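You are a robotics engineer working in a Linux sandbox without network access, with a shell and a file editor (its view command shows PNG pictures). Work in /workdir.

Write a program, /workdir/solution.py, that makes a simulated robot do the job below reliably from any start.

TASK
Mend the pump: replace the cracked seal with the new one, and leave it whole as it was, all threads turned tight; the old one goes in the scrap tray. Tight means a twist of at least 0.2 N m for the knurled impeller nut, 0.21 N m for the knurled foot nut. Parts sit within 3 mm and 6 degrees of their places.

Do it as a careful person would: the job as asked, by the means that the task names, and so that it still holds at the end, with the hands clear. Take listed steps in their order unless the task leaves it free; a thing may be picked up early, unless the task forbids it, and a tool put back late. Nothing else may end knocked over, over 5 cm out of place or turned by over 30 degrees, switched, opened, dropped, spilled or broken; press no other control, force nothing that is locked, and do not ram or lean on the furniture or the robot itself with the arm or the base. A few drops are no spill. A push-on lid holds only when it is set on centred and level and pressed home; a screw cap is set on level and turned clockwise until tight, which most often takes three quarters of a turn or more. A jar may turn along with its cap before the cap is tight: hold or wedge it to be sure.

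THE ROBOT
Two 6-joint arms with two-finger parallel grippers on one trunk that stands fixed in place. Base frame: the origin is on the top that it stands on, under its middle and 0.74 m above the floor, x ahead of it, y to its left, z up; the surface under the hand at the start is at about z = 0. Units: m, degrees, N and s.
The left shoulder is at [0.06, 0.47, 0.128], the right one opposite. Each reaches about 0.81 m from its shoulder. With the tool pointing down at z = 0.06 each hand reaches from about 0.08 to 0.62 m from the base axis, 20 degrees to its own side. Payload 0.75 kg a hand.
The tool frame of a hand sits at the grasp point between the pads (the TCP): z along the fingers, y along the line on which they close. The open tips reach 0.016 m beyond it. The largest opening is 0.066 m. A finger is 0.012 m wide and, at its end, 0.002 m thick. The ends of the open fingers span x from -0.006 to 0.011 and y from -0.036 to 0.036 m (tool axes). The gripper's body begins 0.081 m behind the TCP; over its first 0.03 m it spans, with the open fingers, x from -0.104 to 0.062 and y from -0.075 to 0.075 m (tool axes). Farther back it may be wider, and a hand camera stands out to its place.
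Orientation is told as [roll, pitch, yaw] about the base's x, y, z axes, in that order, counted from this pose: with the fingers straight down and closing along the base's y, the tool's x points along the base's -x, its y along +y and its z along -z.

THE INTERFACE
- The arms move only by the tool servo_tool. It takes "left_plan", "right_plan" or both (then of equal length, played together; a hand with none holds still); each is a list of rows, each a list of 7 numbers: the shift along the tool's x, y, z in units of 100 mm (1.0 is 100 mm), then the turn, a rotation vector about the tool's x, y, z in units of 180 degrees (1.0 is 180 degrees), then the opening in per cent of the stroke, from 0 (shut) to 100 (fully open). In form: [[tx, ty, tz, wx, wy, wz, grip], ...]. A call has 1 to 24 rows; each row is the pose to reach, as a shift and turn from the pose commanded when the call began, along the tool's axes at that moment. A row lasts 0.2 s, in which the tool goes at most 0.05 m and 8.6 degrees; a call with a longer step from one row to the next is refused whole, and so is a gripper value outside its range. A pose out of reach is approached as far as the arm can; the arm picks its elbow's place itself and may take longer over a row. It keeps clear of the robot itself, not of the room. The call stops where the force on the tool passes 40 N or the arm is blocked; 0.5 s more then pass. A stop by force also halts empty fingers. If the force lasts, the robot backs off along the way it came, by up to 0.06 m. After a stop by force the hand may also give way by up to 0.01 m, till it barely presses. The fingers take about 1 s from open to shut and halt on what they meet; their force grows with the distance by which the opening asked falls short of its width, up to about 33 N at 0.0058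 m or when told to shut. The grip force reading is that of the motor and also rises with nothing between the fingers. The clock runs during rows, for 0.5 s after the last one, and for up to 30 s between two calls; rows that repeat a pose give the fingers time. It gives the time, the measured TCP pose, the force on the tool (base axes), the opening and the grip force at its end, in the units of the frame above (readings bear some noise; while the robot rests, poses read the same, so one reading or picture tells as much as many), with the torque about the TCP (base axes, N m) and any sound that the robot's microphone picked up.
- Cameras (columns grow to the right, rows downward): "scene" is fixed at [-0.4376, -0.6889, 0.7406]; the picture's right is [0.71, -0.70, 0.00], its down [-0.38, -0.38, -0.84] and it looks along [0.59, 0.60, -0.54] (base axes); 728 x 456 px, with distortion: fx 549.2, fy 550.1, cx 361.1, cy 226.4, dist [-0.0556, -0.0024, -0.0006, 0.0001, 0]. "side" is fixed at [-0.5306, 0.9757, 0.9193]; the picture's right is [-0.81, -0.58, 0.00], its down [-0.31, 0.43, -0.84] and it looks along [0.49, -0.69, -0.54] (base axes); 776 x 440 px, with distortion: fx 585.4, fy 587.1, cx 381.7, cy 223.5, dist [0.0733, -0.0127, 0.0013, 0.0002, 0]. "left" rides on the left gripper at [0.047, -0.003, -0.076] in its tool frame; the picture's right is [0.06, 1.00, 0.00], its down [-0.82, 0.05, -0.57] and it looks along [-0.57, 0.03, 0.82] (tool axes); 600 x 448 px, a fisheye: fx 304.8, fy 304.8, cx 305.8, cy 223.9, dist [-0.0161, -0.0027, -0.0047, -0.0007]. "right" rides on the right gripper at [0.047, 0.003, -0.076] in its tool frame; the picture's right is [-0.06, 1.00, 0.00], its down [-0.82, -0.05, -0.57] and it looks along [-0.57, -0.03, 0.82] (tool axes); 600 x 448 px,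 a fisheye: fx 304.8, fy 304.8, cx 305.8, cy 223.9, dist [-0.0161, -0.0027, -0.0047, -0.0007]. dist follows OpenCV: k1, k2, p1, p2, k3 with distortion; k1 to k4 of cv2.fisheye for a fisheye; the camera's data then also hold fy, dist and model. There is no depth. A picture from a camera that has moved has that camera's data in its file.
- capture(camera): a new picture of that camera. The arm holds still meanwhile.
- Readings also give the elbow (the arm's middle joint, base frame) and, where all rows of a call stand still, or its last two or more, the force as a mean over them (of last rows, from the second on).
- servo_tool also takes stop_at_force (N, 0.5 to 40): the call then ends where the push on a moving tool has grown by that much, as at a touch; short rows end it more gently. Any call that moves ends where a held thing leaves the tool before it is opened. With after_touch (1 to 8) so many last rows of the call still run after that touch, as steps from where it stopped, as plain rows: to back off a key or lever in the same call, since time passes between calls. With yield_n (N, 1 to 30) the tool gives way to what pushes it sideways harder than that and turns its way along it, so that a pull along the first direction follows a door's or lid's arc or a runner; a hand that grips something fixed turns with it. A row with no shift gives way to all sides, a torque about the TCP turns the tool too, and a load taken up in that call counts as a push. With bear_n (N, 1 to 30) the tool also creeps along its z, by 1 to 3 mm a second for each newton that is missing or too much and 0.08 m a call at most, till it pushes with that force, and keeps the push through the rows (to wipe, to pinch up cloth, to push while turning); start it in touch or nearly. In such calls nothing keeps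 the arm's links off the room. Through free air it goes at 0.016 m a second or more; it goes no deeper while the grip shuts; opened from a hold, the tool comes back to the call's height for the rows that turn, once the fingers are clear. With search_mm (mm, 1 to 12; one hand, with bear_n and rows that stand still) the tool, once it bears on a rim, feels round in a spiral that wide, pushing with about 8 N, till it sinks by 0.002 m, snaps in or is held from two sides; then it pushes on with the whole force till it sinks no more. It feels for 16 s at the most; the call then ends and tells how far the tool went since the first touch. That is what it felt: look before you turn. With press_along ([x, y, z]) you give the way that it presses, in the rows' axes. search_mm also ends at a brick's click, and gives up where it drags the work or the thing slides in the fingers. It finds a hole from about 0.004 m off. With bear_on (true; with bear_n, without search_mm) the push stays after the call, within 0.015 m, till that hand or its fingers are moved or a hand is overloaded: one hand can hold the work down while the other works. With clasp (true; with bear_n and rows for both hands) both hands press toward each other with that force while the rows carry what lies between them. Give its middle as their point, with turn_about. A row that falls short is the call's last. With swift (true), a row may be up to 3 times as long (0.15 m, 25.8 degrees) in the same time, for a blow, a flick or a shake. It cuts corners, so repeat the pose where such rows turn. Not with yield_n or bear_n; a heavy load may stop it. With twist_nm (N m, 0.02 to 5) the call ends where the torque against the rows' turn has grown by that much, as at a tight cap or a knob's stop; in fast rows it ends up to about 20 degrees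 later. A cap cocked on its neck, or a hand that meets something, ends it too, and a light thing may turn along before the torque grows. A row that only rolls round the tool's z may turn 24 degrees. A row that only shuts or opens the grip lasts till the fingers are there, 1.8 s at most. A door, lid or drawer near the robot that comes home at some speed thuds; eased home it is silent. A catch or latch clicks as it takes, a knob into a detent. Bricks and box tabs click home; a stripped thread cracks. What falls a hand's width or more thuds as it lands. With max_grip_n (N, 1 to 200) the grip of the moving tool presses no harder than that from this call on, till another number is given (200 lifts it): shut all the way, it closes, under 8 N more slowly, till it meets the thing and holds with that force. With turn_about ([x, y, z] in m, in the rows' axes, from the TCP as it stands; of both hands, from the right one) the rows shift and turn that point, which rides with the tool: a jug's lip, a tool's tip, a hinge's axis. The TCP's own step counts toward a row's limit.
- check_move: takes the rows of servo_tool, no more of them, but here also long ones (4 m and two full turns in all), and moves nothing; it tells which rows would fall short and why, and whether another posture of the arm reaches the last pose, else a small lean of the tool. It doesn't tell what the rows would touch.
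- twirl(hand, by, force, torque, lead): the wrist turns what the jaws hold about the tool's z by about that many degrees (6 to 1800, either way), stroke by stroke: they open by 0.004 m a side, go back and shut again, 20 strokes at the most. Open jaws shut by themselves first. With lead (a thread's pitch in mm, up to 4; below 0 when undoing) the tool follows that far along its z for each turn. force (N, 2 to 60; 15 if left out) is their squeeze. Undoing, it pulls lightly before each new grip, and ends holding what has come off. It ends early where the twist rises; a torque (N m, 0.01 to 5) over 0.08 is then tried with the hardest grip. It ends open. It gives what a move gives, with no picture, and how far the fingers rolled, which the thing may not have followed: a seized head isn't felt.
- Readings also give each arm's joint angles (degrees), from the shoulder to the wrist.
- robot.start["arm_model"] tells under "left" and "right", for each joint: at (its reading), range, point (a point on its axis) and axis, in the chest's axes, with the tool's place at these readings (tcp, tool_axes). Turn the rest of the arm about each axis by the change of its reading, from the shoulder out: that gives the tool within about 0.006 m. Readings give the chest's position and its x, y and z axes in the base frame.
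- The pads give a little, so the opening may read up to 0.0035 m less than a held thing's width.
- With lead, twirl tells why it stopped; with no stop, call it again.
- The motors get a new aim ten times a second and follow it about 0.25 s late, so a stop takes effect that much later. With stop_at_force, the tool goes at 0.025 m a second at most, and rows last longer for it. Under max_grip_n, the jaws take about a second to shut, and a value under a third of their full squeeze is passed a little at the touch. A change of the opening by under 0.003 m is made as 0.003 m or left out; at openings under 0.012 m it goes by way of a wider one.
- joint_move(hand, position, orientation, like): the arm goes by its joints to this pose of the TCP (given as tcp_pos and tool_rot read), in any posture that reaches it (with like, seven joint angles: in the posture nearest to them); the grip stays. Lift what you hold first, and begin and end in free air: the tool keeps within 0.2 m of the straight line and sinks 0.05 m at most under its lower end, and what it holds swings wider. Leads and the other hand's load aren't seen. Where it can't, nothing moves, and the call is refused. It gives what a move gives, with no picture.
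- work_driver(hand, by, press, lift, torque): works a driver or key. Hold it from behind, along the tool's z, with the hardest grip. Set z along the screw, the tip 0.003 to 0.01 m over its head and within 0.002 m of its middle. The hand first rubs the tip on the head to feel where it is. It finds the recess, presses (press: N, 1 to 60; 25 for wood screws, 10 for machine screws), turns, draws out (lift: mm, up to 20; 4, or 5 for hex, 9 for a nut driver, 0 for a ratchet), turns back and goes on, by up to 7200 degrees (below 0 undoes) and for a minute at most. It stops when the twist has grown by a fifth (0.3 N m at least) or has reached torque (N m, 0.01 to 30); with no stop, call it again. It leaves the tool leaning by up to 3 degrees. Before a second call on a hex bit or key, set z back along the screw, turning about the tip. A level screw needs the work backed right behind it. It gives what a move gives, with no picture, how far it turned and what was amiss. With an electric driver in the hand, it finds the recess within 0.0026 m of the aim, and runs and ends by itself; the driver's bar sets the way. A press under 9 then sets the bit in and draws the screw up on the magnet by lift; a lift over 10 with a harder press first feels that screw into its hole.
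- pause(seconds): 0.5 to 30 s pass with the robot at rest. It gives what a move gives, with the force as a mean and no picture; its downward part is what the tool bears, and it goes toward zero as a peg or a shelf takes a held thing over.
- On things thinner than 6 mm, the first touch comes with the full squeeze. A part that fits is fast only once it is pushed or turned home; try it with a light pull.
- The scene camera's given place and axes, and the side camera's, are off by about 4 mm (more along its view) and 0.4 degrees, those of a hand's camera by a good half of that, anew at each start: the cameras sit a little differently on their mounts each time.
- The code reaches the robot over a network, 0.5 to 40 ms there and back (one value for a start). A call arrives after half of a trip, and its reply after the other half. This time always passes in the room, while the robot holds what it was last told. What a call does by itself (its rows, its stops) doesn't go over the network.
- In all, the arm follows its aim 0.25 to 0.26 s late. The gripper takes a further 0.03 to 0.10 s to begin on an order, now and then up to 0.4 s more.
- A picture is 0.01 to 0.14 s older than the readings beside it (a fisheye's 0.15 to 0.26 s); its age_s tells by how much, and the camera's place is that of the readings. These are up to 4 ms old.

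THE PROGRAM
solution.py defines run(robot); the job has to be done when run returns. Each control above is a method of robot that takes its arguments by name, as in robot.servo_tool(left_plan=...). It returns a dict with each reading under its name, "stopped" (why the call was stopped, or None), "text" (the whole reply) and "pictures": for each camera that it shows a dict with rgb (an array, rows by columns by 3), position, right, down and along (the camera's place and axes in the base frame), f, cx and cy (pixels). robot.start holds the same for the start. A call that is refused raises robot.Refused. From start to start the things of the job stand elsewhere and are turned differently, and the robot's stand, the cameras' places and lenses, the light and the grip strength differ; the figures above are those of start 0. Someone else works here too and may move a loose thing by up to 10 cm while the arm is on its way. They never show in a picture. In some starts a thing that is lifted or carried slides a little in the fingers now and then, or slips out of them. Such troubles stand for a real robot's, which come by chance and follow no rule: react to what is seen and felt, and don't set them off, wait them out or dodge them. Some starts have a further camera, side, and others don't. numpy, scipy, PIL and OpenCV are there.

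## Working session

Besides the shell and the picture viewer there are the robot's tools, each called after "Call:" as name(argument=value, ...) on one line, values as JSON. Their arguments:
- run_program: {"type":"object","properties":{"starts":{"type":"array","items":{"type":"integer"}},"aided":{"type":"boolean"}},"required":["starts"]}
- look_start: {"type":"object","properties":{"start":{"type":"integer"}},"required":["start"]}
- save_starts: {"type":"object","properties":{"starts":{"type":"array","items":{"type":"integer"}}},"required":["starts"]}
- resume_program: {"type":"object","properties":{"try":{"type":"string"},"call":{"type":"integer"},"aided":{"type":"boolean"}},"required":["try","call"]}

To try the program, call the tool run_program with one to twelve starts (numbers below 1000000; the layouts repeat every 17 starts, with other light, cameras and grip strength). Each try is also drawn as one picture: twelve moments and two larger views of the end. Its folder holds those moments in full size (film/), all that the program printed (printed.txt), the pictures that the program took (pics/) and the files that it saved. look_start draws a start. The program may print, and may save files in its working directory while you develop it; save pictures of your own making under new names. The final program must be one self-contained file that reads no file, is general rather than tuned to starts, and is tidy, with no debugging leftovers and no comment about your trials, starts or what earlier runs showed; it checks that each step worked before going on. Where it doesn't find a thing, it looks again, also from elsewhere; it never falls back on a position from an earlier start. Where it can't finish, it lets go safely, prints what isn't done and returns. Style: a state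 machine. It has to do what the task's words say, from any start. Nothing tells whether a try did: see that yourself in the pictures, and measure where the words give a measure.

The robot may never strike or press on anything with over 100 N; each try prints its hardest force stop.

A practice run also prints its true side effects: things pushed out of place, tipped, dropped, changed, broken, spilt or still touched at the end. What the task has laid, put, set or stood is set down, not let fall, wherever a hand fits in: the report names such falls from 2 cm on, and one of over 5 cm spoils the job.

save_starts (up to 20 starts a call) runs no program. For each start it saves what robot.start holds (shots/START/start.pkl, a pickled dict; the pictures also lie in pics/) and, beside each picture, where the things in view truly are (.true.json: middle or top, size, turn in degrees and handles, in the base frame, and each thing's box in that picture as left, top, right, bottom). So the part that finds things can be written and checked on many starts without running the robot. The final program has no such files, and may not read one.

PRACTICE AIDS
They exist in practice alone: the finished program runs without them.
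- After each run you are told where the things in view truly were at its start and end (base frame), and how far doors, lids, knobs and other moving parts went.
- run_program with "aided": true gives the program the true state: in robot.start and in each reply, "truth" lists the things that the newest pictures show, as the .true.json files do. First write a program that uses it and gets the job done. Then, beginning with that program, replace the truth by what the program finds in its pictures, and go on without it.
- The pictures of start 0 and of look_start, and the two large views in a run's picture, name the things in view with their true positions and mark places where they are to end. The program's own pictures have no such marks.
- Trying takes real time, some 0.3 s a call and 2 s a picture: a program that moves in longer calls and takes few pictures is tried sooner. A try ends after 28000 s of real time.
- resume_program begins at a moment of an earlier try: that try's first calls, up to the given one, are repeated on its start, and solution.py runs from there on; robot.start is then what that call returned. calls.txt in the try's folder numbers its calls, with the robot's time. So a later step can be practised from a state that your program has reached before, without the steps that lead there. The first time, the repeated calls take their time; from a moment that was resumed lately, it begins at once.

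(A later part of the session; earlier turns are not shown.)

Call:
run_program(starts=[127,128,129,130,131,132,133,134,135,136,137,138])

```text
start 127: the program ran to its end; ended at 1344 s after 1026 calls; force stops 0; side effects: none; picture: runs/040_start127/film.png
truly, at the start (base frame, m): new seal middle [0.072, -0.084, 0.007], turned -12.0 degrees; suction plate middle [0.095, 0.1, 0.134], turned -90.0 degrees; strainer basket middle [0.095, 0.1, 0.15], turned -90.0 degrees; stud spacer middle [0.095, 0.166, 0.137], turned -90.0 degrees; stud spacer middle [0.095, 0.034, 0.137], turned -90.0 degrees; knurled foot nut middle [0.095, 0.166, 0.161], turned -90.0 degrees; knurled foot nut middle [0.095, 0.034, 0.161], turned -90.0 degrees; scrap tray top [0.17, -0.16, 0.008], turned -90.0 degrees; drainage pump leaflet middle [0.362, 0.467, 0.133], turned -109.0 degrees
truly, at the end (base frame, m): new seal middle [0.095, 0.099, 0.103], turned -13.0 degrees; suction plate middle [0.095, 0.1, 0.134], turned -90.0 degrees; strainer basket middle [0.095, 0.1, 0.15], turned -90.0 degrees; stud spacer middle [0.094, 0.166, 0.137], turned -141.0 degrees; stud spacer middle [0.095, 0.035, 0.137], turned -87.0 degrees; knurled foot nut middle [0.095, 0.166, 0.161], turned -50.0 degrees; knurled foot nut middle [0.095, 0.034, 0.161], turned -34.0 degrees; cracked seal middle [0.172, -0.16, 0.015], turned 59.0 degrees; scrap tray top [0.17, -0.16, 0.008], turned -90.0 degrees; drainage pump leaflet middle [0.362, 0.467, 0.133], turned -109.0 degrees
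impeller nut: tightened to 0.37 N m
foot nut: tightened to 0.47 N m
foot nut: tightened to 0.34 N m
UNDONE 0 troubles 0 t 1344 real 1889

start 128: the program ran to its end; ended at 1350 s after 1038 calls; force stops 0; side effects: none; picture: runs/040_start128/film.png
truly, at the start (base frame, m): new seal middle [0.091, 0.1, 0.007], turned 52.0 degrees; suction plate middle [0.145, 0.0, 0.134], turned -90.0 degrees; strainer basket middle [0.145, 0.0, 0.15], turned -90.0 degrees; stud spacer middle [0.145, 0.066, 0.137], turned -90.0 degrees; stud spacer middle [0.145, -0.066, 0.137], turned -90.0 degrees; knurled foot nut middle [0.145, 0.066, 0.161], turned -90.0 degrees; knurled foot nut middle [0.145, -0.066, 0.161], turned -90.0 degrees; scrap tray top [0.22, -0.26, 0.008], turned -90.0 degrees; scrap tray middle [0.22, -0.26, 0.022], turned -90.0 degrees; drainage pump leaflet middle [0.479, 0.178, 0.133], turned -97.0 degrees
truly, at the end (base frame, m): new seal middle [0.145, 0.0, 0.103], turned 45.0 degrees; suction plate middle [0.145, -0.001, 0.134], turned -90.0 degrees; strainer basket middle [0.145, -0.001, 0.15], turned -90.0 degrees; stud spacer middle [0.146, 0.066, 0.137], turned -92.0 degrees; stud spacer middle [0.145, -0.065, 0.137], turned -88.0 degrees; knurled foot nut middle [0.145, 0.066, 0.161], turned 170.0 degrees; knurled foot nut middle [0.145, -0.066, 0.161], turned -42.0 degrees; cracked seal middle [0.221, -0.258, 0.015], turned -117.0 degrees; scrap tray top [0.22, -0.26, 0.008], turned -90.0 degrees; scrap tray middle [0.22, -0.26, 0.022], turned -90.0 degrees; drainage pump leaflet middle [0.479, 0.178, 0.133], turned -97.0 degrees
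impeller nut: tightened to 0.35 N m
fit: the spacer misses its pin
foot nut: tightened to 0.37 N m
foot nut: tightened to 0.39 N m
UNDONE 0 troubles 1 t 1350 real 1888

start 129: the program ran to its end; ended at 1316 s after 1017 calls; force stops 0; side effects: none; picture: runs/040_start129/film.png
truly, at the start (base frame, m): new seal middle [0.119, -0.04, 0.007], turned -97.0 degrees; suction plate middle [0.145, 0.1, 0.134], turned -90.0 degrees; strainer basket middle [0.145, 0.1, 0.15], turned -90.0 degrees; stud spacer middle [0.145, 0.166, 0.137], turned -90.0 degrees; stud spacer middle [0.145, 0.034, 0.137], turned -90.0 degrees; knurled foot nut middle [0.145, 0.166, 0.161], turned -90.0 degrees; knurled foot nut middle [0.145, 0.034, 0.161], turned -90.0 degrees; scrap tray top [0.22, -0.16, 0.008], turned -90.0 degrees; drainage pump leaflet middle [0.535, 0.293, 0.133], turned -111.0 degrees; scrap tray middle [0.22, -0.16, 0.022], turned -90.0 degrees
truly, at the end (base frame, m): new seal middle [0.145, 0.101, 0.103], turned -92.0 degrees; suction plate middle [0.145, 0.099, 0.134], turned -90.0 degrees; strainer basket middle [0.145, 0.101, 0.15], turned -90.0 degrees; stud spacer middle [0.145, 0.167, 0.137], turned -92.0 degrees; stud spacer middle [0.145, 0.035, 0.137], turned -91.0 degrees; knurled foot nut middle [0.145, 0.166, 0.161], turned -40.0 degrees; knurled foot nut middle [0.145, 0.034, 0.161], turned -39.0 degrees; cracked seal middle [0.221, -0.161, 0.015], turned 49.0 degrees; scrap tray top [0.22, -0.16, 0.008], turned -90.0 degrees; drainage pump leaflet middle [0.535, 0.293, 0.133], turned -111.0 degrees
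impeller nut: tightened to 0.40 N m
foot nut: tightened to 0.34 N m
foot nut: tightened to 0.42 N m
UNDONE 0 troubles 0 t 1316 real 1966

start 130: the program ran to its end; ended at 1390 s after 1069 calls; force stops 0; side effects: none; picture: runs/040_start130/film.png
truly, at the start (base frame, m): new seal middle [0.082, -0.124, 0.007], turned -40.0 degrees; suction plate middle [0.145, 0.05, 0.134], turned -90.0 degrees; strainer basket middle [0.145, 0.05, 0.15], turned -90.0 degrees; stud spacer middle [0.145, 0.116, 0.137], turned -90.0 degrees; stud spacer middle [0.145, -0.016, 0.137], turned -90.0 degrees; knurled foot nut middle [0.145, 0.116, 0.161], turned -90.0 degrees; knurled foot nut middle [0.145, -0.016, 0.161], turned -90.0 degrees; scrap tray top [0.22, -0.21, 0.008], turned -90.0 degrees; scrap tray middle [0.22, -0.21, 0.022], turned -90.0 degrees; drainage pump leaflet middle [0.575, 0.233, 0.133], turned -106.0 degrees
truly, at the end (base frame, m): new seal middle [0.145, 0.049, 0.103], turned -39.0 degrees; suction plate middle [0.145, 0.05, 0.134], turned -90.0 degrees; strainer basket middle [0.145, 0.049, 0.15], turned -90.0 degrees; stud spacer middle [0.145, 0.115, 0.137], turned -92.0 degrees; stud spacer middle [0.145, -0.015, 0.137], turned -88.0 degrees; knurled foot nut middle [0.145, 0.116, 0.161], turned -45.0 degrees; knurled foot nut middle [0.145, -0.016, 0.161], turned -32.0 degrees; cracked seal middle [0.221, -0.209, 0.015], turned 34.0 degrees; scrap tray top [0.22, -0.21, 0.008], turned -90.0 degrees; scrap tray middle [0.22, -0.21, 0.022], turned -90.0 degrees
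impeller nut: tightened to 0.34 N m
foot nut: tightened to 0.49 N m
screw_down: the foot nut does not catch its thread
fit: the foot nut has slid in the fingers
foot nut: tightened to 0.39 N m
UNDONE 0 troubles 2 t 1390 real 2021

start 131: the program ran to its end; ended at 1385 s after 1009 calls; force stops 0; side effects: none; picture: runs/040_start131/film.png
truly, at the start (base frame, m): new seal middle [-0.005, -0.208, 0.007], turned -2.0 degrees; suction plate middle [0.145, 0.0, 0.134], turned -90.0 degrees; strainer basket middle [0.145, 0.0, 0.15], turned -90.0 degrees; stud spacer middle [0.145, 0.066, 0.137], turned -90.0 degrees; stud spacer middle [0.145, -0.066, 0.137], turned -90.0 degrees; knurled foot nut middle [0.145, 0.066, 0.161], turned -90.0 degrees; knurled foot nut middle [0.145, -0.066, 0.161], turned -90.0 degrees; scrap tray top [0.22, -0.26, 0.008], turned -90.0 degrees; scrap tray middle [0.22, -0.26, 0.022], turned -90.0 degrees; drainage pump leaflet middle [0.535, 0.171, 0.133], turned -90.0 degrees
truly, at the end (base frame, m): new seal middle [0.145, 0.0, 0.103], turned -3.0 degrees; suction plate middle [0.144, 0.0, 0.134], turned -90.0 degrees; strainer basket middle [0.144, 0.0, 0.15], turned -90.0 degrees; stud spacer middle [0.144, 0.066, 0.137], turned -93.0 degrees; stud spacer middle [0.145, -0.065, 0.137], turned -88.0 degrees; knurled foot nut middle [0.145, 0.066, 0.161], turned -26.0 degrees; knurled foot nut middle [0.145, -0.066, 0.161], turned -38.0 degrees; cracked seal middle [0.223, -0.256, 0.015], turned -116.0 degrees; scrap tray top [0.22, -0.26, 0.008], turned -90.0 degrees; scrap tray middle [0.22, -0.26, 0.022], turned -90.0 degrees
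impeller nut: tightened to 0.35 N m
foot nut: tightened to 0.33 N m
foot nut: tightened to 0.45 N m
UNDONE 0 troubles 0 t 1385 real 1867

start 132: the program ran to its end; ended at 859 s after 464 calls; force stops 0; side effects: none; picture: runs/040_start132/film.png
truly, at the start (base frame, m): new seal middle [0.156, -0.009, 0.007], turned -29.0 degrees; suction plate middle [0.145, 0.1, 0.134], turned -90.0 degrees; strainer basket middle [0.145, 0.1, 0.15], turned -90.0 degrees; stud spacer middle [0.145, 0.166, 0.137], turned -90.0 degrees; stud spacer middle [0.145, 0.034, 0.137], turned -90.0 degrees; knurled foot nut middle [0.145, 0.166, 0.161], turned -90.0 degrees; knurled foot nut middle [0.145, 0.034, 0.161], turned -90.0 degrees; scrap tray top [0.22, -0.16, 0.008], turned -90.0 degrees; drainage pump leaflet middle [0.512, 0.357, 0.133], turned -92.0 degrees; scrap tray middle [0.22, -0.16, 0.022], turned -90.0 degrees
truly, at the end (base frame, m): new seal middle [0.156, -0.009, 0.007], turned -29.0 degrees; open impeller middle [0.145, 0.1, 0.122], turned -90.0 degrees; suction plate middle [0.171, 0.11, 0.157], turned -67.0 degrees; strainer basket middle [0.298, 0.176, 0.02], turned 100.0 degrees; stud spacer middle [0.348, 0.086, 0.007], turned -70.0 degrees; stud spacer middle [0.298, 0.065, 0.007], turned -73.0 degrees; knurled foot nut middle [0.017, 0.168, 0.013], turned 69.0 degrees; knurled foot nut middle [0.087, 0.249, 0.013], turned 62.0 degrees; scrap tray top [0.22, -0.16, 0.008], turned -90.0 degrees; drainage pump leaflet middle [0.512, 0.357, 0.133], turned -92.0 degrees
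park: stopped in row 1 (left hand): the held thing left the tool; the commanded pose is now the measured one
lift_off: the fingers do not close on the suction plate
search: the suction plate is nowhere to be seen
UNDONE 8 troubles 2 t 859 real 1324

start 133: the program ran to its end; ended at 1215 s after 807 calls; force stops 0; side effects: none; picture: runs/040_start133/film.png
truly, at the start (base frame, m): new seal middle [0.048, 0.132, 0.007], turned -8.0 degrees; suction plate middle [0.145, 0.1, 0.134], turned -90.0 degrees; strainer basket middle [0.145, 0.1, 0.15], turned -90.0 degrees; stud spacer middle [0.145, 0.166, 0.137], turned -90.0 degrees; knurled foot nut middle [0.145, 0.166, 0.161], turned -90.0 degrees; knurled foot nut middle [0.145, 0.034, 0.161], turned -90.0 degrees; scrap tray top [0.22, -0.16, 0.008], turned -90.0 degrees; drainage pump leaflet middle [0.408, 0.295, 0.133], turned -96.0 degrees; scrap tray middle [0.22, -0.16, 0.022], turned -90.0 degrees
truly, at the end (base frame, m): new seal middle [0.034, 0.066, 0.007], turned -6.0 degrees; open impeller middle [0.246, 0.379, 0.012], turned -40.0 degrees; suction plate middle [0.064, 0.27, 0.01], turned -27.0 degrees; strainer basket middle [0.214, 0.271, 0.02], turned -51.0 degrees; stud spacer middle [0.275, 0.47, 0.007], turned 40.0 degrees; stud spacer middle [0.254, 0.17, 0.007], turned 22.0 degrees; knurled foot nut middle [-0.015, 0.19, 0.013], turned 154.0 degrees; knurled foot nut middle [0.316, 0.03, 0.013], turned 177.0 degrees; knurled impeller nut middle [0.244, 0.53, 0.007], turned -88.0 degrees; cracked seal middle [0.223, -0.158, 0.015], turned 39.0 degrees; scrap tray top [0.22, -0.16, 0.008], turned -90.0 degrees; drainage pump leaflet middle [0.408,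 0.295, 0.133], turned -96.0 degrees; scrap tray middle [0.22, -0.16, 0.022], turned -90.0 degrees
fetch: the new seal is not where it was
fetch: no hand gets at the new seal
fetch: no hand gets at the new seal
search: the new seal is nowhere to be seen
UNDONE 9 troubles 3 t 1215 real 1566

start 134: the program ran to its end; ended at 1378 s after 997 calls; force stops 0; side effects: none; picture: runs/040_start134/film.png
truly, at the start (base frame, m): new seal middle [0.006, -0.195, 0.007], turned 39.0 degrees; suction plate middle [0.145, 0.1, 0.134], turned -90.0 degrees; strainer basket middle [0.145, 0.1, 0.15], turned -90.0 degrees; stud spacer middle [0.145, 0.166, 0.137], turned -90.0 degrees; stud spacer middle [0.145, 0.034, 0.137], turned -90.0 degrees; knurled foot nut middle [0.145, 0.166, 0.161], turned -90.0 degrees; knurled foot nut middle [0.145, 0.034, 0.161], turned -90.0 degrees; scrap tray top [0.175, -0.111, 0.008], turned 70.0 degrees; drainage pump leaflet middle [0.381, 0.384, 0.133], turned -69.0 degrees; scrap tray middle [0.175, -0.111, 0.022], turned 70.0 degrees
truly, at the end (base frame, m): new seal middle [0.145, 0.1, 0.103], turned 26.0 degrees; suction plate middle [0.146, 0.1, 0.134], turned -90.0 degrees; strainer basket middle [0.146, 0.099, 0.15], turned -90.0 degrees; stud spacer middle [0.145, 0.166, 0.137], turned -91.0 degrees; stud spacer middle [0.145, 0.034, 0.137], turned -99.0 degrees; knurled foot nut middle [0.145, 0.166, 0.161], turned -43.0 degrees; knurled foot nut middle [0.145, 0.034, 0.161], turned -25.0 degrees; cracked seal middle [0.168, -0.086, 0.015], turned -63.0 degrees; scrap tray top [0.175, -0.111, 0.008], turned 70.0 degrees; drainage pump leaflet middle [0.381, 0.384, 0.133], turned -69.0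 degrees
fetch: the new seal is not where it was
impeller nut: tightened to 0.33 N m
foot nut: tightened to 0.49 N m
foot nut: tightened to 0.33 N m
UNDONE 0 troubles 1 t 1378 real 2034

start 135: the program ran to its end; ended at 1458 s after 1099 calls; force stops 0; side effects: none; picture: runs/040_start135/film.png
truly, at the start (base frame, m): new seal middle [0.119, -0.145, 0.007], turned 159.0 degrees; suction plate middle [0.145, 0.05, 0.134], turned -90.0 degrees; strainer basket middle [0.145, 0.05, 0.15], turned -90.0 degrees; stud spacer middle [0.145, 0.116, 0.137], turned -90.0 degrees; stud spacer middle [0.145, -0.016, 0.137], turned -90.0 degrees; knurled foot nut middle [0.145, 0.116, 0.161], turned -90.0 degrees; knurled foot nut middle [0.145, -0.016, 0.161], turned -90.0 degrees; scrap tray top [0.22, -0.21, 0.008], turned -90.0 degrees; scrap tray middle [0.22, -0.21, 0.022], turned -90.0 degrees; drainage pump leaflet middle [0.443, 0.346, 0.133], turned -100.0 degrees
truly, at the end (base frame, m): new seal middle [0.146, 0.05, 0.103], turned 159.0 degrees; suction plate middle [0.146, 0.049, 0.134], turned -90.0 degrees; strainer basket middle [0.145, 0.049, 0.15], turned -90.0 degrees; stud spacer middle [0.145, 0.116, 0.137], turned 118.0 degrees; stud spacer middle [0.145, -0.017, 0.137], turned -89.0 degrees; knurled foot nut middle [0.145, 0.116, 0.161], turned -27.0 degrees; knurled foot nut middle [0.145, -0.016, 0.161], turned -38.0 degrees; cracked seal middle [0.225, -0.207, 0.015], turned 16.0 degrees; scrap tray top [0.22, -0.21, 0.008], turned -90.0 degrees; drainage pump leaflet middle [0.443, 0.346, 0.133], turned -100.0 degrees; scrap tray middle [0.22, -0.21, 0.022], turned -90.0 degrees
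impeller nut: tightened to 0.41 N m
fetch: the spacer is not where it was
foot nut: tightened to 0.37 N m
screw_down: the foot nut does not catch its thread
foot nut: tightened to 0.41 N m
UNDONE 0 troubles 2 t 1458 real 1988

start 136: the program ran to its end; ended at 1307 s after 972 calls; force stops 0; side effects: none; picture: runs/040_start136/film.png
truly, at the start (base frame, m): new seal middle [0.129, -0.019, 0.007], turned -75.0 degrees; suction plate middle [0.095, 0.1, 0.134], turned -90.0 degrees; strainer basket middle [0.095, 0.1, 0.15], turned -90.0 degrees; stud spacer middle [0.095, 0.166, 0.137], turned -90.0 degrees; stud spacer middle [0.095, 0.034, 0.137], turned -90.0 degrees; knurled foot nut middle [0.095, 0.166, 0.161], turned -90.0 degrees; knurled foot nut middle [0.095, 0.034, 0.161], turned -90.0 degrees; scrap tray top [0.06, -0.172, 0.008], turned 178.0 degrees; drainage pump leaflet middle [0.334, 0.3, 0.133], turned -96.0 degrees
truly, at the end (base frame, m): suction plate middle [0.095, 0.099, 0.134], turned -89.0 degrees; strainer basket middle [0.095, 0.1, 0.15], turned -90.0 degrees; stud spacer middle [0.095, 0.165, 0.137], turned -89.0 degrees; stud spacer middle [0.095, 0.035, 0.137], turned -92.0 degrees; knurled foot nut middle [0.095, 0.166, 0.161], turned -33.0 degrees; knurled foot nut middle [0.095, 0.034, 0.161], turned -37.0 degrees; cracked seal middle [0.059, -0.171, 0.015], turned 99.0 degrees; scrap tray top [0.06, -0.172, 0.008], turned 178.0 degrees; drainage pump leaflet middle [0.334, 0.3, 0.133], turned -96.0 degrees
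impeller nut: tightened to 0.32 N m
foot nut: tightened to 0.33 N m
foot nut: tightened to 0.37 N m
UNDONE 0 troubles 0 t 1306 real 1831

start 137: the program ran to its end; ended at 1297 s after 969 calls; force stops 0; side effects: none; picture: runs/040_start137/film.png
truly, at the start (base frame, m): new seal middle [0.1, -0.162, 0.007], turned 75.0 degrees; suction plate middle [0.145, 0.0, 0.134], turned -90.0 degrees; strainer basket middle [0.145, 0.0, 0.15], turned -90.0 degrees; stud spacer middle [0.145, 0.066, 0.137], turned -90.0 degrees; stud spacer middle [0.145, -0.066, 0.137], turned -90.0 degrees; knurled foot nut middle [0.145, 0.066, 0.161], turned -90.0 degrees; knurled foot nut middle [0.145, -0.066, 0.161], turned -90.0 degrees; scrap tray top [0.22, -0.26, 0.008], turned -90.0 degrees; scrap tray middle [0.22, -0.26, 0.022], turned -90.0 degrees; drainage pump leaflet middle [0.51, 0.341, 0.133], turned -89.0 degrees
truly, at the end (base frame, m): new seal middle [0.145, 0.0, 0.103], turned 76.0 degrees; suction plate middle [0.144, 0.0, 0.134], turned -90.0 degrees; strainer basket middle [0.144, 0.001, 0.15], turned -90.0 degrees; stud spacer middle [0.144, 0.065, 0.137], turned -93.0 degrees; stud spacer middle [0.145, -0.065, 0.137], turned -89.0 degrees; knurled foot nut middle [0.145, 0.066, 0.161], turned -28.0 degrees; knurled foot nut middle [0.145, -0.066, 0.161], turned -36.0 degrees; cracked seal middle [0.223, -0.258, 0.015], turned -116.0 degrees; scrap tray top [0.22, -0.26, 0.008], turned -90.0 degrees; drainage pump leaflet middle [0.51, 0.341, 0.133], turned -89.0 degrees; scrap tray middle [0.22, -0.26, 0.022], turned -90.0 degrees
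impeller nut: tightened to 0.36 N m
fetch: the strainer is not where it was
foot nut: tightened to 0.35 N m
foot nut: tightened to 0.40 N m
UNDONE 0 troubles 1 t 1297 real 1818

start 138: the program ran to its end; ended at 1384 s after 1056 calls; force stops 0; side effects: none; picture: runs/040_start138/film.png
truly, at the start (base frame, m): new seal middle [0.115, -0.084, 0.007], turned 142.0 degrees; suction plate middle [0.145, 0.05, 0.134], turned -90.0 degrees; strainer basket middle [0.145, 0.05, 0.15], turned -90.0 degrees; stud spacer middle [0.145, 0.116, 0.137], turned -90.0 degrees; stud spacer middle [0.145, -0.016, 0.137], turned -90.0 degrees; knurled foot nut middle [0.145, 0.116, 0.161], turned -90.0 degrees; knurled foot nut middle [0.145, -0.016, 0.161], turned -90.0 degrees; scrap tray top [0.22, -0.21, 0.008], turned -90.0 degrees; scrap tray middle [0.22, -0.21, 0.022], turned -90.0 degrees; drainage pump leaflet middle [0.587, 0.233, 0.133], turned -92.0 degrees
truly, at the end (base frame, m): new seal middle [0.145, 0.049, 0.103], turned 142.0 degrees; suction plate middle [0.145, 0.049, 0.134], turned -90.0 degrees; strainer basket middle [0.144, 0.05, 0.15], turned -90.0 degrees; stud spacer middle [0.145, 0.115, 0.137], turned -91.0 degrees; stud spacer middle [0.145, -0.015, 0.137], turned -88.0 degrees; knurled foot nut middle [0.145, 0.116, 0.161], turned -124.0 degrees; knurled foot nut middle [0.145, -0.016, 0.161], turned -41.0 degrees; cracked seal middle [0.223, -0.208, 0.015], turned 34.0 degrees; scrap tray top [0.22, -0.21, 0.008], turned -90.0 degrees; scrap tray middle [0.22, -0.21, 0.022], turned -90.0 degrees; drainage pump leaflet middle [0.587, 0.233, 0.133], turned -92.0 degrees
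impeller nut: tightened to 0.40 N m
fit: the spacer misses its pin
foot nut: tightened to 0.39 N m
foot nut: tightened to 0.43 N m
UNDONE 0 troubles 1 t 1384 real 1914
```

```bash
cd /workdir && wc -l src/*.py && cat src/10_geometry.py src/15_parts.py
```

```text
   210 src/10_geometry.py
   191 src/15_parts.py
   233 src/20_vision.py
   316 src/30_arm.py
   429 src/40_bench.py
   600 src/50_job.py
  1979 total
"""Replace the cracked seal of a drainage pump, with two arms.

The pump is stripped from the top down, each part being stood on the bench; the cracked seal goes into the scrap
tray, and the pump is built up again round the new one. Things are found by fitting outline models to the hand
cameras' pictures, and the same fits correct the arms' readings. Job is the state machine, Bench knows where
everything is and plans round it, and Arm moves one arm.
"""
from collections import Counter
from contextlib import suppress
from dataclasses import dataclass, field, replace
from enum import Enum, auto
from functools import cached_property
from itertools import product
from operator import itemgetter

import cv2
import numpy as np
from scipy.spatial.distance import cdist
from scipy.spatial.transform import Rotation

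MM = 0.001
DEG = np.pi / 180
DOWN = np.diag([-1.0, 1.0, -1.0])
by_score = itemgetter(0)


# ---------------------------------------------------------------- poses

def rotation(vector):
    return cv2.Rodrigues(np.array(vector, float))[0]


def rotation_vector(matrix):
    return Rotation.from_matrix(matrix).as_rotvec()


def pose(turn=np.eye(3), place=(0, 0, 0)):
    result = np.eye(4)
    result[:3, :3], result[:3, 3] = turn, place
    return result


def shift(x=0.0, y=0.0, z=0.0):
    return pose(place=(x, y, z))


def upright(place, yaw=0.0):
    return pose(rotation((0, 0, yaw)), place)


def pointing_down(place, yaw, pitch=0.0):
    """Tool pose with the fingers down, leaning by pitch about the line on which they close."""
    return pose(rotation((0, 0, yaw)) @ rotation((0, pitch, 0)) @ DOWN, place)


def inverse(frame):
    return pose(frame[:3, :3].T, -frame[:3, :3].T @ frame[:3, 3])


def carry(frame, points):
    return np.asarray(points, float) @ frame[:3, :3].T + frame[:3, 3]


def from_twist(twist):
    return pose(rotation(twist[3:]), twist[:3])


def to_twist(frame):
    return np.r_[frame[:3, 3], rotation_vector(frame[:3, :3])]


def difference(goal, now):
    """Shift and turn, in world axes, that take one pose to another."""
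    return np.r_[goal[:3, 3] - now[:3, 3], rotation_vector(goal[:3, :3] @ now[:3, :3].T)]


def apart(point, other):
    return np.linalg.norm(point - other, axis=-1)


def yaw_of(frame):
    """Heading of a frame's y axis, which is level in upright things and in a leaning tool alike."""
    return np.arctan2(-frame[0, 1], frame[1, 1])


def tilt_of(frame):
    """How far a frame's z axis is from pointing up."""
    return np.arccos(np.clip(frame[2, 2], -1, 1))


def pitch_of(tool):
    """How far a tool leans about the line on which its fingers close."""
    fingers = rotation((0, 0, -yaw_of(tool))) @ tool[:3, 2]
    return np.arctan2(-fingers[0], -fingers[2])


def wrap(angle, period=2 * np.pi):
    return (angle + period / 2) % period - period / 2


def spread(millimetres, degrees):
    """Covariance of a twist from its standard deviations."""
    return np.diag(np.r_[np.ones(3) * millimetres * MM, np.ones(3) * degrees * DEG] ** 2 + 1e-14)


def slope(function, size, step=1e-5):
    """Value and Jacobian of a function at zero."""
    value = function(np.zeros(size))
    return value, np.stack([(function(axis * step) - value) / step for axis in np.eye(size)], -1)


# ---------------------------------------------------------------- models

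class Shape:
    """Model of a thing in millimetres: solids that hide what is behind them, and edges that show.

    tubes: (x, y, z0, z1, radius, bore); boxes: (x0, x1, y0, y1, z0, z1); rings: (x, y, z, radius);
    lines: (from, to); flanks: (x, y, z0, z1, radius), the outline of a round side.
    """

    def __init__(self, tubes=(), boxes=(), rings=(), lines=(), flanks=(), pitch=3.0):
        self.tubes = np.reshape(tubes, (-1, 6)) * MM
        self.boxes = np.reshape(boxes, (-1, 6)) * MM
        self.flanks = np.reshape(flanks, (-1, 5)) * MM
        points, tangents = [np.zeros((0, 3))], [np.zeros((0, 3))]
        for x, y, z, radius in rings:
            count = int(round(26 * np.sqrt(radius) / pitch))
            angle = (np.arange(count) + 0.5) * 2 * np.pi / count
            points.append(np.c_[x + radius * np.cos(angle), y + radius * np.sin(angle), np.full(count, z)])
            tangents.append(np.c_[-np.sin(angle), np.cos(angle), np.zeros(count)])
        for first, last in lines:
            span = np.subtract(last, first)
            count = max(2, int(round(5 * np.sqrt(np.linalg.norm(span)) / pitch)))
            points.append(first + np.outer((np.arange(count) + 0.5) / count, span))
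            tangents.append(np.tile(span / np.linalg.norm(span), (count, 1)))
        self.points, self.tangents = np.vstack(points) * MM, np.vstack(tangents)

    def edges(self, eye):
        points, tangents = [self.points], [self.tangents]
        for x, y, z0, z1, radius in self.flanks:
            away = eye[:2] - (x, y)
            half = np.arccos(min(radius / np.linalg.norm(away), 1.0))
            for angle in np.arctan2(away[1], away[0]) + np.array([-half, half]):
                points.append([(x + radius * np.cos(angle), y + radius * np.sin(angle), z)
                               for z in np.linspace(z0, z1, 6)[1:-1]])
                tangents.append([(0, 0, 1)] * 4)
        return np.vstack(points), np.vstack(tangents)

    def hides(self, eye, points, skin=0.4 * MM):
        hidden = np.zeros(len(points), bool)
        span = np.vstack([points, eye])
        if np.any(span.max(0) < self.bounds[0]) or np.any(span.min(0) > self.bounds[1]):
            return hidden
        sight = np.where(np.abs(points - eye) < 1e-9, 1e-9, points - eye)
        for x, y, z0, z1, radius, bore in self.tubes:
            ends = (np.array([[z0 + skin], [z1 - skin]]) - eye[2]) / sight[:, 2]
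            enter, leave = np.maximum(ends.min(0), 0), np.minimum(ends.max(0), 1)
            away = eye[:2] - (x, y)
            nearest = np.clip(-(sight[:, :2] @ away) / (sight[:, :2] ** 2).sum(1), enter, leave)
            off = np.linalg.norm(away + sight[:, :2] * np.stack([nearest, enter, leave])[..., None], axis=2)
            hidden |= (leave > enter) & (off[0] < radius - skin) & (off.max(0) > (bore and bore + skin))
        for box in self.boxes:
            low, high = (box[::2] + skin - eye) / sight, (box[1::2] - skin - eye) / sight
            hidden |= np.minimum(np.maximum(low, high).min(1), 1) > np.maximum(np.minimum(low, high).max(1), 0)
        return hidden

    def distance(self, points):
        """How far each point is from the solids; below zero inside them."""
        x, y, z0, z1, radius, bore = self.tubes.T
        off, height = np.hypot(points[:, :1] - x, points[:, 1:2] - y), points[:, 2:]
        tubes = np.stack([np.maximum(off - radius, np.where(bore > 0, bore - off, -1)),
                          np.maximum(z0 - height, height - z1), np.full(off.shape, -1.0)], -1)
        boxes = np.maximum(self.boxes[:, ::2] - points[:, None], points[:, None] - self.boxes[:, 1::2])
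        beyond = np.concatenate([tubes, boxes], 1)
        return (np.linalg.norm(np.maximum(beyond, 0), axis=2) + np.minimum(beyond.max(2), 0)).min(1)

    @cached_property
    def bounds(self):
        """Lowest and highest corner of the box round the solids."""
        x, y, z0, z1, radius, _ = self.tubes.T
        corners = np.vstack([np.c_[x - radius, y - radius, z0], np.c_[x + radius, y + radius, z1],
                             self.boxes[:, ::2], self.boxes[:, 1::2]])
        return corners.min(0, initial=np.inf), corners.max(0, initial=-np.inf)

    @cached_property
    def cloud(self):
        """Points on the round solids' rims and end faces, close enough that no pin passes between them."""
        points = []
        for x, y, z0, z1, radius, _ in self.tubes:
            for ring in np.arange(radius, 0, -0.014):
                angles = np.linspace(0, 2 * np.pi, int(450 * ring) + 6, endpoint=False)
                points += [(x + ring * np.cos(angle), y + ring * np.sin(angle), z)
                           for angle in angles for z in ((z0, z1) if ring == radius else (z0,))]
        return np.array(points)


def room(balls, solids, enough=0.04):
    """Free space round each (x, y, z, radius) ball among (shape, pose) solids, counted up to enough."""
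    free = np.full(len(balls), enough)
    for shape, place in solids:
        local = carry(inverse(place), balls[:, :3])
        low, high = shape.bounds
        near = np.maximum(low - local, local - high).max(1) - balls[:, 3] < enough
        if near.any():
            free[near] = np.minimum(free[near], shape.distance(local[near]) - balls[near, 3])
    return free


def as_balls(points, radius=0.0):
    return np.c_[points, np.full(len(points), radius)]


def arc(x, y, z, radius, first, last, pieces):
    angles = np.linspace(first, last, pieces + 1) * DEG
    corners = np.c_[x + radius * np.cos(angles), y + radius * np.sin(angles), np.full(pieces + 1, z)]
    return list(zip(corners, corners[1:]))


def rectangle(x, y, z):
    corners = [(x, y, z), (-x, y, z), (-x, -y, z), (x, -y, z)]
    return list(zip(corners, corners[1:] + corners[:1]))


def ears(z, half_width, root, neck, back):
    """Outline of the two ears that go round the studs."""
    sides = [((x * half_width, y * root, z), (x * half_width, y * neck, z)) for x in (1, -1) for y in (1, -1)]
    return sides + arc(0, STUD, z, 11.2, -back, 180 + back, 7) + arc(0, -STUD, z, 11.2, 180 - back, 360 + back, 7)


STUD = 66  # from the pump's axis to each stud
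STUDS = (STUD, -STUD)
BODY = Shape(
    boxes=[(-70.5, 70.5, -85.5, 85.5, 0, 5.5), (50, 78, -13, 13, 95, 121), (-11, 11, -64, 64, 6, 55),
           (-11, 11, 46, 77, 112, 124), (-11, 11, -77, -46, 112, 124)],
    tubes=[(0, 0, 91.5, 124, 52, 44), (0, 0, 91, 96, 52, 0), (0, 0, 50, 91.5, 47.5, 0), (0, 0, 5, 50, 51, 0),
           (0, 0, 96, 145, 4.8, 0), *[(0, y, 124, 158, 3.6, 0) for y in STUDS]],
    lines=rectangle(70.5, 85.5, 0) + rectangle(70.5, 85.5, 5.5),
    rings=[(0, 0, 91.5, 52), *[(x, y, 7.5, 7) for x in (57.5, -57.5) for y in (72.5, -72.5)],
           *[(0, y, 158, 3.5) for y in STUDS]],
    flanks=[(0, 0, 92, 124, 52), (0, 0, 135, 145, 4), *[(0, y, 130, 158, 3.5) for y in STUDS]])
VOLUTE = Shape(rings=[(0, 0, 123.9, 52), (0, 0, 123.9, 43.9), (0, 0, 96, 43.8)], lines=ears(123.9, 11, 53, STUD, 0),
               pitch=2.5)
LEAD = Shape(boxes=[(88, 121, -101, -60, 0, 24), (99, 109, -62, -28, 0, 14), (50, 92, -16, -3, 0, 26),
                    (86, 105, -32, -6, 0, 18)])
SEAL = Shape(tubes=[(0, 0, 0, 14, 15, 5.5)], rings=[(0, 0, z, radius) for z in (0, 13.8) for radius in (5.5, 15)],
             flanks=[(0, 0, 0, 14, 14.8)], pitch=2)
IMPELLER = Shape(tubes=[(0, 0, 0, 3.3, 38.2, 5.4), (0, 0, 0, 24, 11.3, 5.4)],
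                 rings=[(0, 0, 3.2, 38.2), (0, 0, 24, 11.3), (0, 0, 24, 5.4)], flanks=[(0, 0, 12, 24, 11.3)], pitch=2)
IMPELLER_NUT = Shape(tubes=[(0, 0, 0, 13, 13.1, 0), (0, 0, 0, 14, 12.1, 0)],
                     rings=[(0, 0, 14, 12.1), (0, 0, 13, 13.1), (0, 0, 0, 13.1), (0, 0, 0, 4.8)],
                     flanks=[(0, 0, 0, 13, 13.1)], pitch=2)
PLATE = Shape(
    tubes=[(0, 0, 0, 6.1, 52, 16.8), (0, 0, 0, 20.2, 22.6, 16.8), *[(0, y, 0, 6.1, 11.2, 4.5) for y in STUDS]],
    boxes=[(-10.8, 10.8, 50, 61, 0, 6.1), (-10.8, 10.8, -61, -50, 0, 6.1)],
    rings=[(0, 0, 20.2, 22.6), (0, 0, 20.2, 16.8), *[(0, y, 6.1, 4.5) for y in STUDS]],
    lines=arc(0, 0, 6.1, 52.1, -75, 75, 16) + arc(0, 0, 6.1, 52.1, 105, 255, 16) + ears(6.1, 10.8, 53, STUD, 0))
SPACER = Shape(tubes=[(0, 0, 0, 14, 9.1, 5.2)], rings=[(0, 0, z, radius) for z in (0, 14.1) for radius in (5.2, 9.1)],
               flanks=[(0, 0, 0, 14, 9.1)], pitch=2)
STRAINER = Shape(
    tubes=[(0, 0, 0, 24, 46, 0), (0, 0, 24, 40.6, 14.7, 0), *[(0, y, 14, 18.3, 11.2, 4.6) for y in STUDS]],
    boxes=[(-9, 9, 44, 61, 14, 18.3), (-9, 9, -61, -44, 14, 18.3)],
    rings=[(0, 0, 24, 46), (0, 0, 40.6, 14.7), (0, 0, 0, 45.9), *[(0, y, 18.3, 4.6) for y in STUDS]],
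    lines=ears(18.3, 9.1, 48, 58, 30), flanks=[(0, 0, 25, 39, 14.7)])
FOOT_NUT = Shape(tubes=[(0, 0, 14, 26, 14, 0), (0, 0, 14, 27.3, 12.7, 0), (0, 0, 0, 14, 8.8, 0)],
                 rings=[(0, 0, 27.3, 12.7), (0, 0, 26, 14.05), (0, 0, 14, 14.05), (0, 0, 0, 8.8), (0, 0, 0, 4)],
                 flanks=[(0, 0, 0, 14, 8.8), (0, 0, 14, 26, 14)], pitch=2)
TRAY = Shape(boxes=[(-96, 96, -69, 69, 0, 8), (-96, 96, -69, -58, 0, 44), (-96, 96, 58, 69, 0, 44),
                    (-96, -85.4, -69, 69, 0, 44), (85.4, 96, -69, 69, 0, 44)],
             lines=rectangle(85.4, 58, 44) + rectangle(85.4, 58, 8) + rectangle(96, 68.8, 44), pitch=2)
LEAFLET_FOOT = Shape(boxes=[(-212, 212, -97, 97, 0, 4)])
LEAFLET_BOARD = Shape(boxes=[(-212, 212, 0, 304, -30, 0)], lines=[(np.add(a, (0, 152, 0)), np.add(b, (0, 152, 0)))
                                                                  for a, b in rectangle(211.5, 151.5, 0)], pitch=1.5)
LEAFLET_LEAN = pose(rotation((60.3 * DEG, 0, 0)), (0, -0.095, 0.002))
LEAFLET_PRINT = (".+..................",  # how much ink each patch of the sheet has
                 "....................",
                 ".+#+....+...........",
                 ".###..++++.+#+..+++.",
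                 "..++.+++++.+++.++++.",
                 "..+.................",
                 "..#+...+...+#...++..",
                 ".+#+..+++..++...++..",
                 "....+...............",
                 "....##.......++#....",
                 "...+##+......###....",
                 "....+#.......###....")
ROBOT = [(Shape(tubes=[(0, 0, 0, 58, 52, 0), (0, 0, 0, 112, 44, 0)]), np.eye(4)),
         (Shape(tubes=[(0, 0, 0, 600, 24, 0)]), pose(rotation((0, -18 * DEG, 0)), (0.014, 0, 0.05))),
         *[(Shape(tubes=[(0, 0, 0, 25, 112, 0), (0, 0, 0, 210, 85, 0)], boxes=[(-220, 0, -55, 55, 0, 70)]),
            shift(0.06, y)) for y in (0.47, -0.47)]]

# Patches of colour by which things are first found: (x, y, z, look, weight).
PUMP_MARKS = [*[(0, y, 170, "orange", 3) for y in STUDS], (70, 0, 110, "cyan", 1),
              *[(x, y, 110, "cyan", 0.7) for (x, y, _), _ in arc(0, 0, 0, 48, 22, 382, 8)],
              *[(x, y, 154, "dark", 0.5) for x in (24, -24) for y in (24, -24)], (104, -80, 15, "dark", 1.5)]
TRAY_MARKS = [*[(x, y, 25, "red", 1) for x in (-80, -40, 0, 40, 80) for y in (-55, 0, 55)],
              *[(x, y, 25, "red", -0.7) for x in (-70, 0, 70) for y in (-88, 88)],
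              *[(x, y, 25, "red", -0.7) for x in (-113, 113) for y in (-45, 0, 45)]]
LEAFLET_MARKS = [(*carry(LEAFLET_LEAN, ((column - 9.5) * 0.021, (11.5 - row) * 0.0252, 0)) / MM, "ink",
                  {".": -0.4, "+": 0.8, "#": 1.8}[ink])
                 for row, line in enumerate(LEAFLET_PRINT) for column, ink in enumerate(line)]


class Trouble(Exception):
    """A step did not go as it should."""


class Bump(Exception):
    """An arm has met something."""


class Spot(Enum):
    PUMP = auto()
    BENCH = auto()
    HAND = auto()
    UNKNOWN = auto()


@dataclass
class Hunt:
    """The search for a lost part: where it may lie, the chance of each place, and where it has seemed to be."""
    perches: np.ndarray
    chance: np.ndarray
    glimpses: list = field(default_factory=list)


@dataclass(eq=False)
class Part:
    """A loose part of the pump; its pose is that of the middle of its foot."""
    name: str
    shape: Shape
    seat: np.ndarray        # its pose on the pump
    entry: float            # how far above the seat it meets its pin
    width: float            # the opening when it is held
    pinch: float            # the height at which it is held
    eared: bool = False     # whether it goes over both studs
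    tight: float = 0.0      # the twist that its thread needs
    plain: float = 0.6      # the share of its edges that shows when it is there
    rests: tuple = (0,)     # the tilts, in degrees, at which it can lie
    topple: float = 40      # the tilt, in degrees, from which it surely drops back on its foot
    hues: tuple = (None,)   # the colours that it shows; None is grey
    spot: Spot = Spot.PUMP
    pose: np.ndarray = None
    home: bool = True       # seated, and tight if it has a thread
    handled: bool = False   # till then it stands on its foot
    hand_yaw: float = None  # the heading, on the part, of the hand that last held it
    hunt: Hunt = None       # the search for it, since it was lost
    tried: list = field(default_factory=list)  # arms and tool poses that failed to take it or to set it down

    @property
    def height(self):
        return self.shape.bounds[1][2]

    @property
    def radius(self):
        return self.shape.bounds[1][:2].max()

    @property
    def small(self):
        return self.radius < 0.03

    @property
    def solid(self):
        return self.shape, self.pose

    def middle(self, place):
        return carry(place, (0, 0, self.height / 2))

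    def core(self, place):
        return 0.25 * self.middle(place) + 0.75 * carry(place, self.shape.cloud)

    def floor(self, place):
        return carry(place, self.shape.cloud)[:, 2].min()

    def lying(self, point, turn):
        """The pose, turned like this, with the part's middle over the point and its lowest edge level with it."""
        place = pose(turn[:3, :3])
        return shift(*point - np.r_[self.middle(place)[:2], self.floor(place)]) @ place

    def at_rest(self, place):
        """The pose to which the part drops from this one."""
        tilt, axis = tilt_of(place), np.cross((0, 0, 1), place[:3, 2]) + (0, 1e-9, 0)
        rest = min(np.array(self.rests) * DEG, key=lambda rest: abs(rest - tilt))
        turn = rotation(axis / np.linalg.norm(axis) * (rest - tilt)) @ place[:3, :3]
        return self.lying(np.r_[self.middle(place)[:2], self.floor(place)], turn)

    def flipped(self, place):
        return place @ pose(DOWN, (0, 0, self.height))


def stack():
    """The pump's parts in the order in which they go on."""
    return [Part("new seal", SEAL, shift(z=0.096), 0.050, 0.0289, 0.009, rests=(0, 90, 180)),
            Part("impeller", IMPELLER, shift(z=0.110), 0.036, 0.0235, 0.021, hues=(44,)),
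            Part("impeller nut", IMPELLER_NUT, shift(z=0.134), 0.012, 0.0245, 0.008, tight=0.2, plain=0.35,
                 rests=(0, 90, 180), topple=35),
            Part("suction plate", PLATE, shift(z=0.124), 0.034, 0.0451, 0.014, eared=True, hues=(197,)),
            *[Part("spacer", SPACER, shift(0, y * MM, 0.130), 0.028, 0.0166, 0.0085, rests=(0, 90), topple=28)
              for y in STUDS],
            Part("strainer", STRAINER, shift(z=0.130), 0.014, 0.0307, 0.0335, eared=True),
            *[Part("foot nut", FOOT_NUT, shift(0, y * MM, 0.148), 0.010, 0.026, 0.017, tight=0.21,
                   rests=(0, 70, 90, 180), topple=14, hues=(24,)) for y in STUDS]]
```

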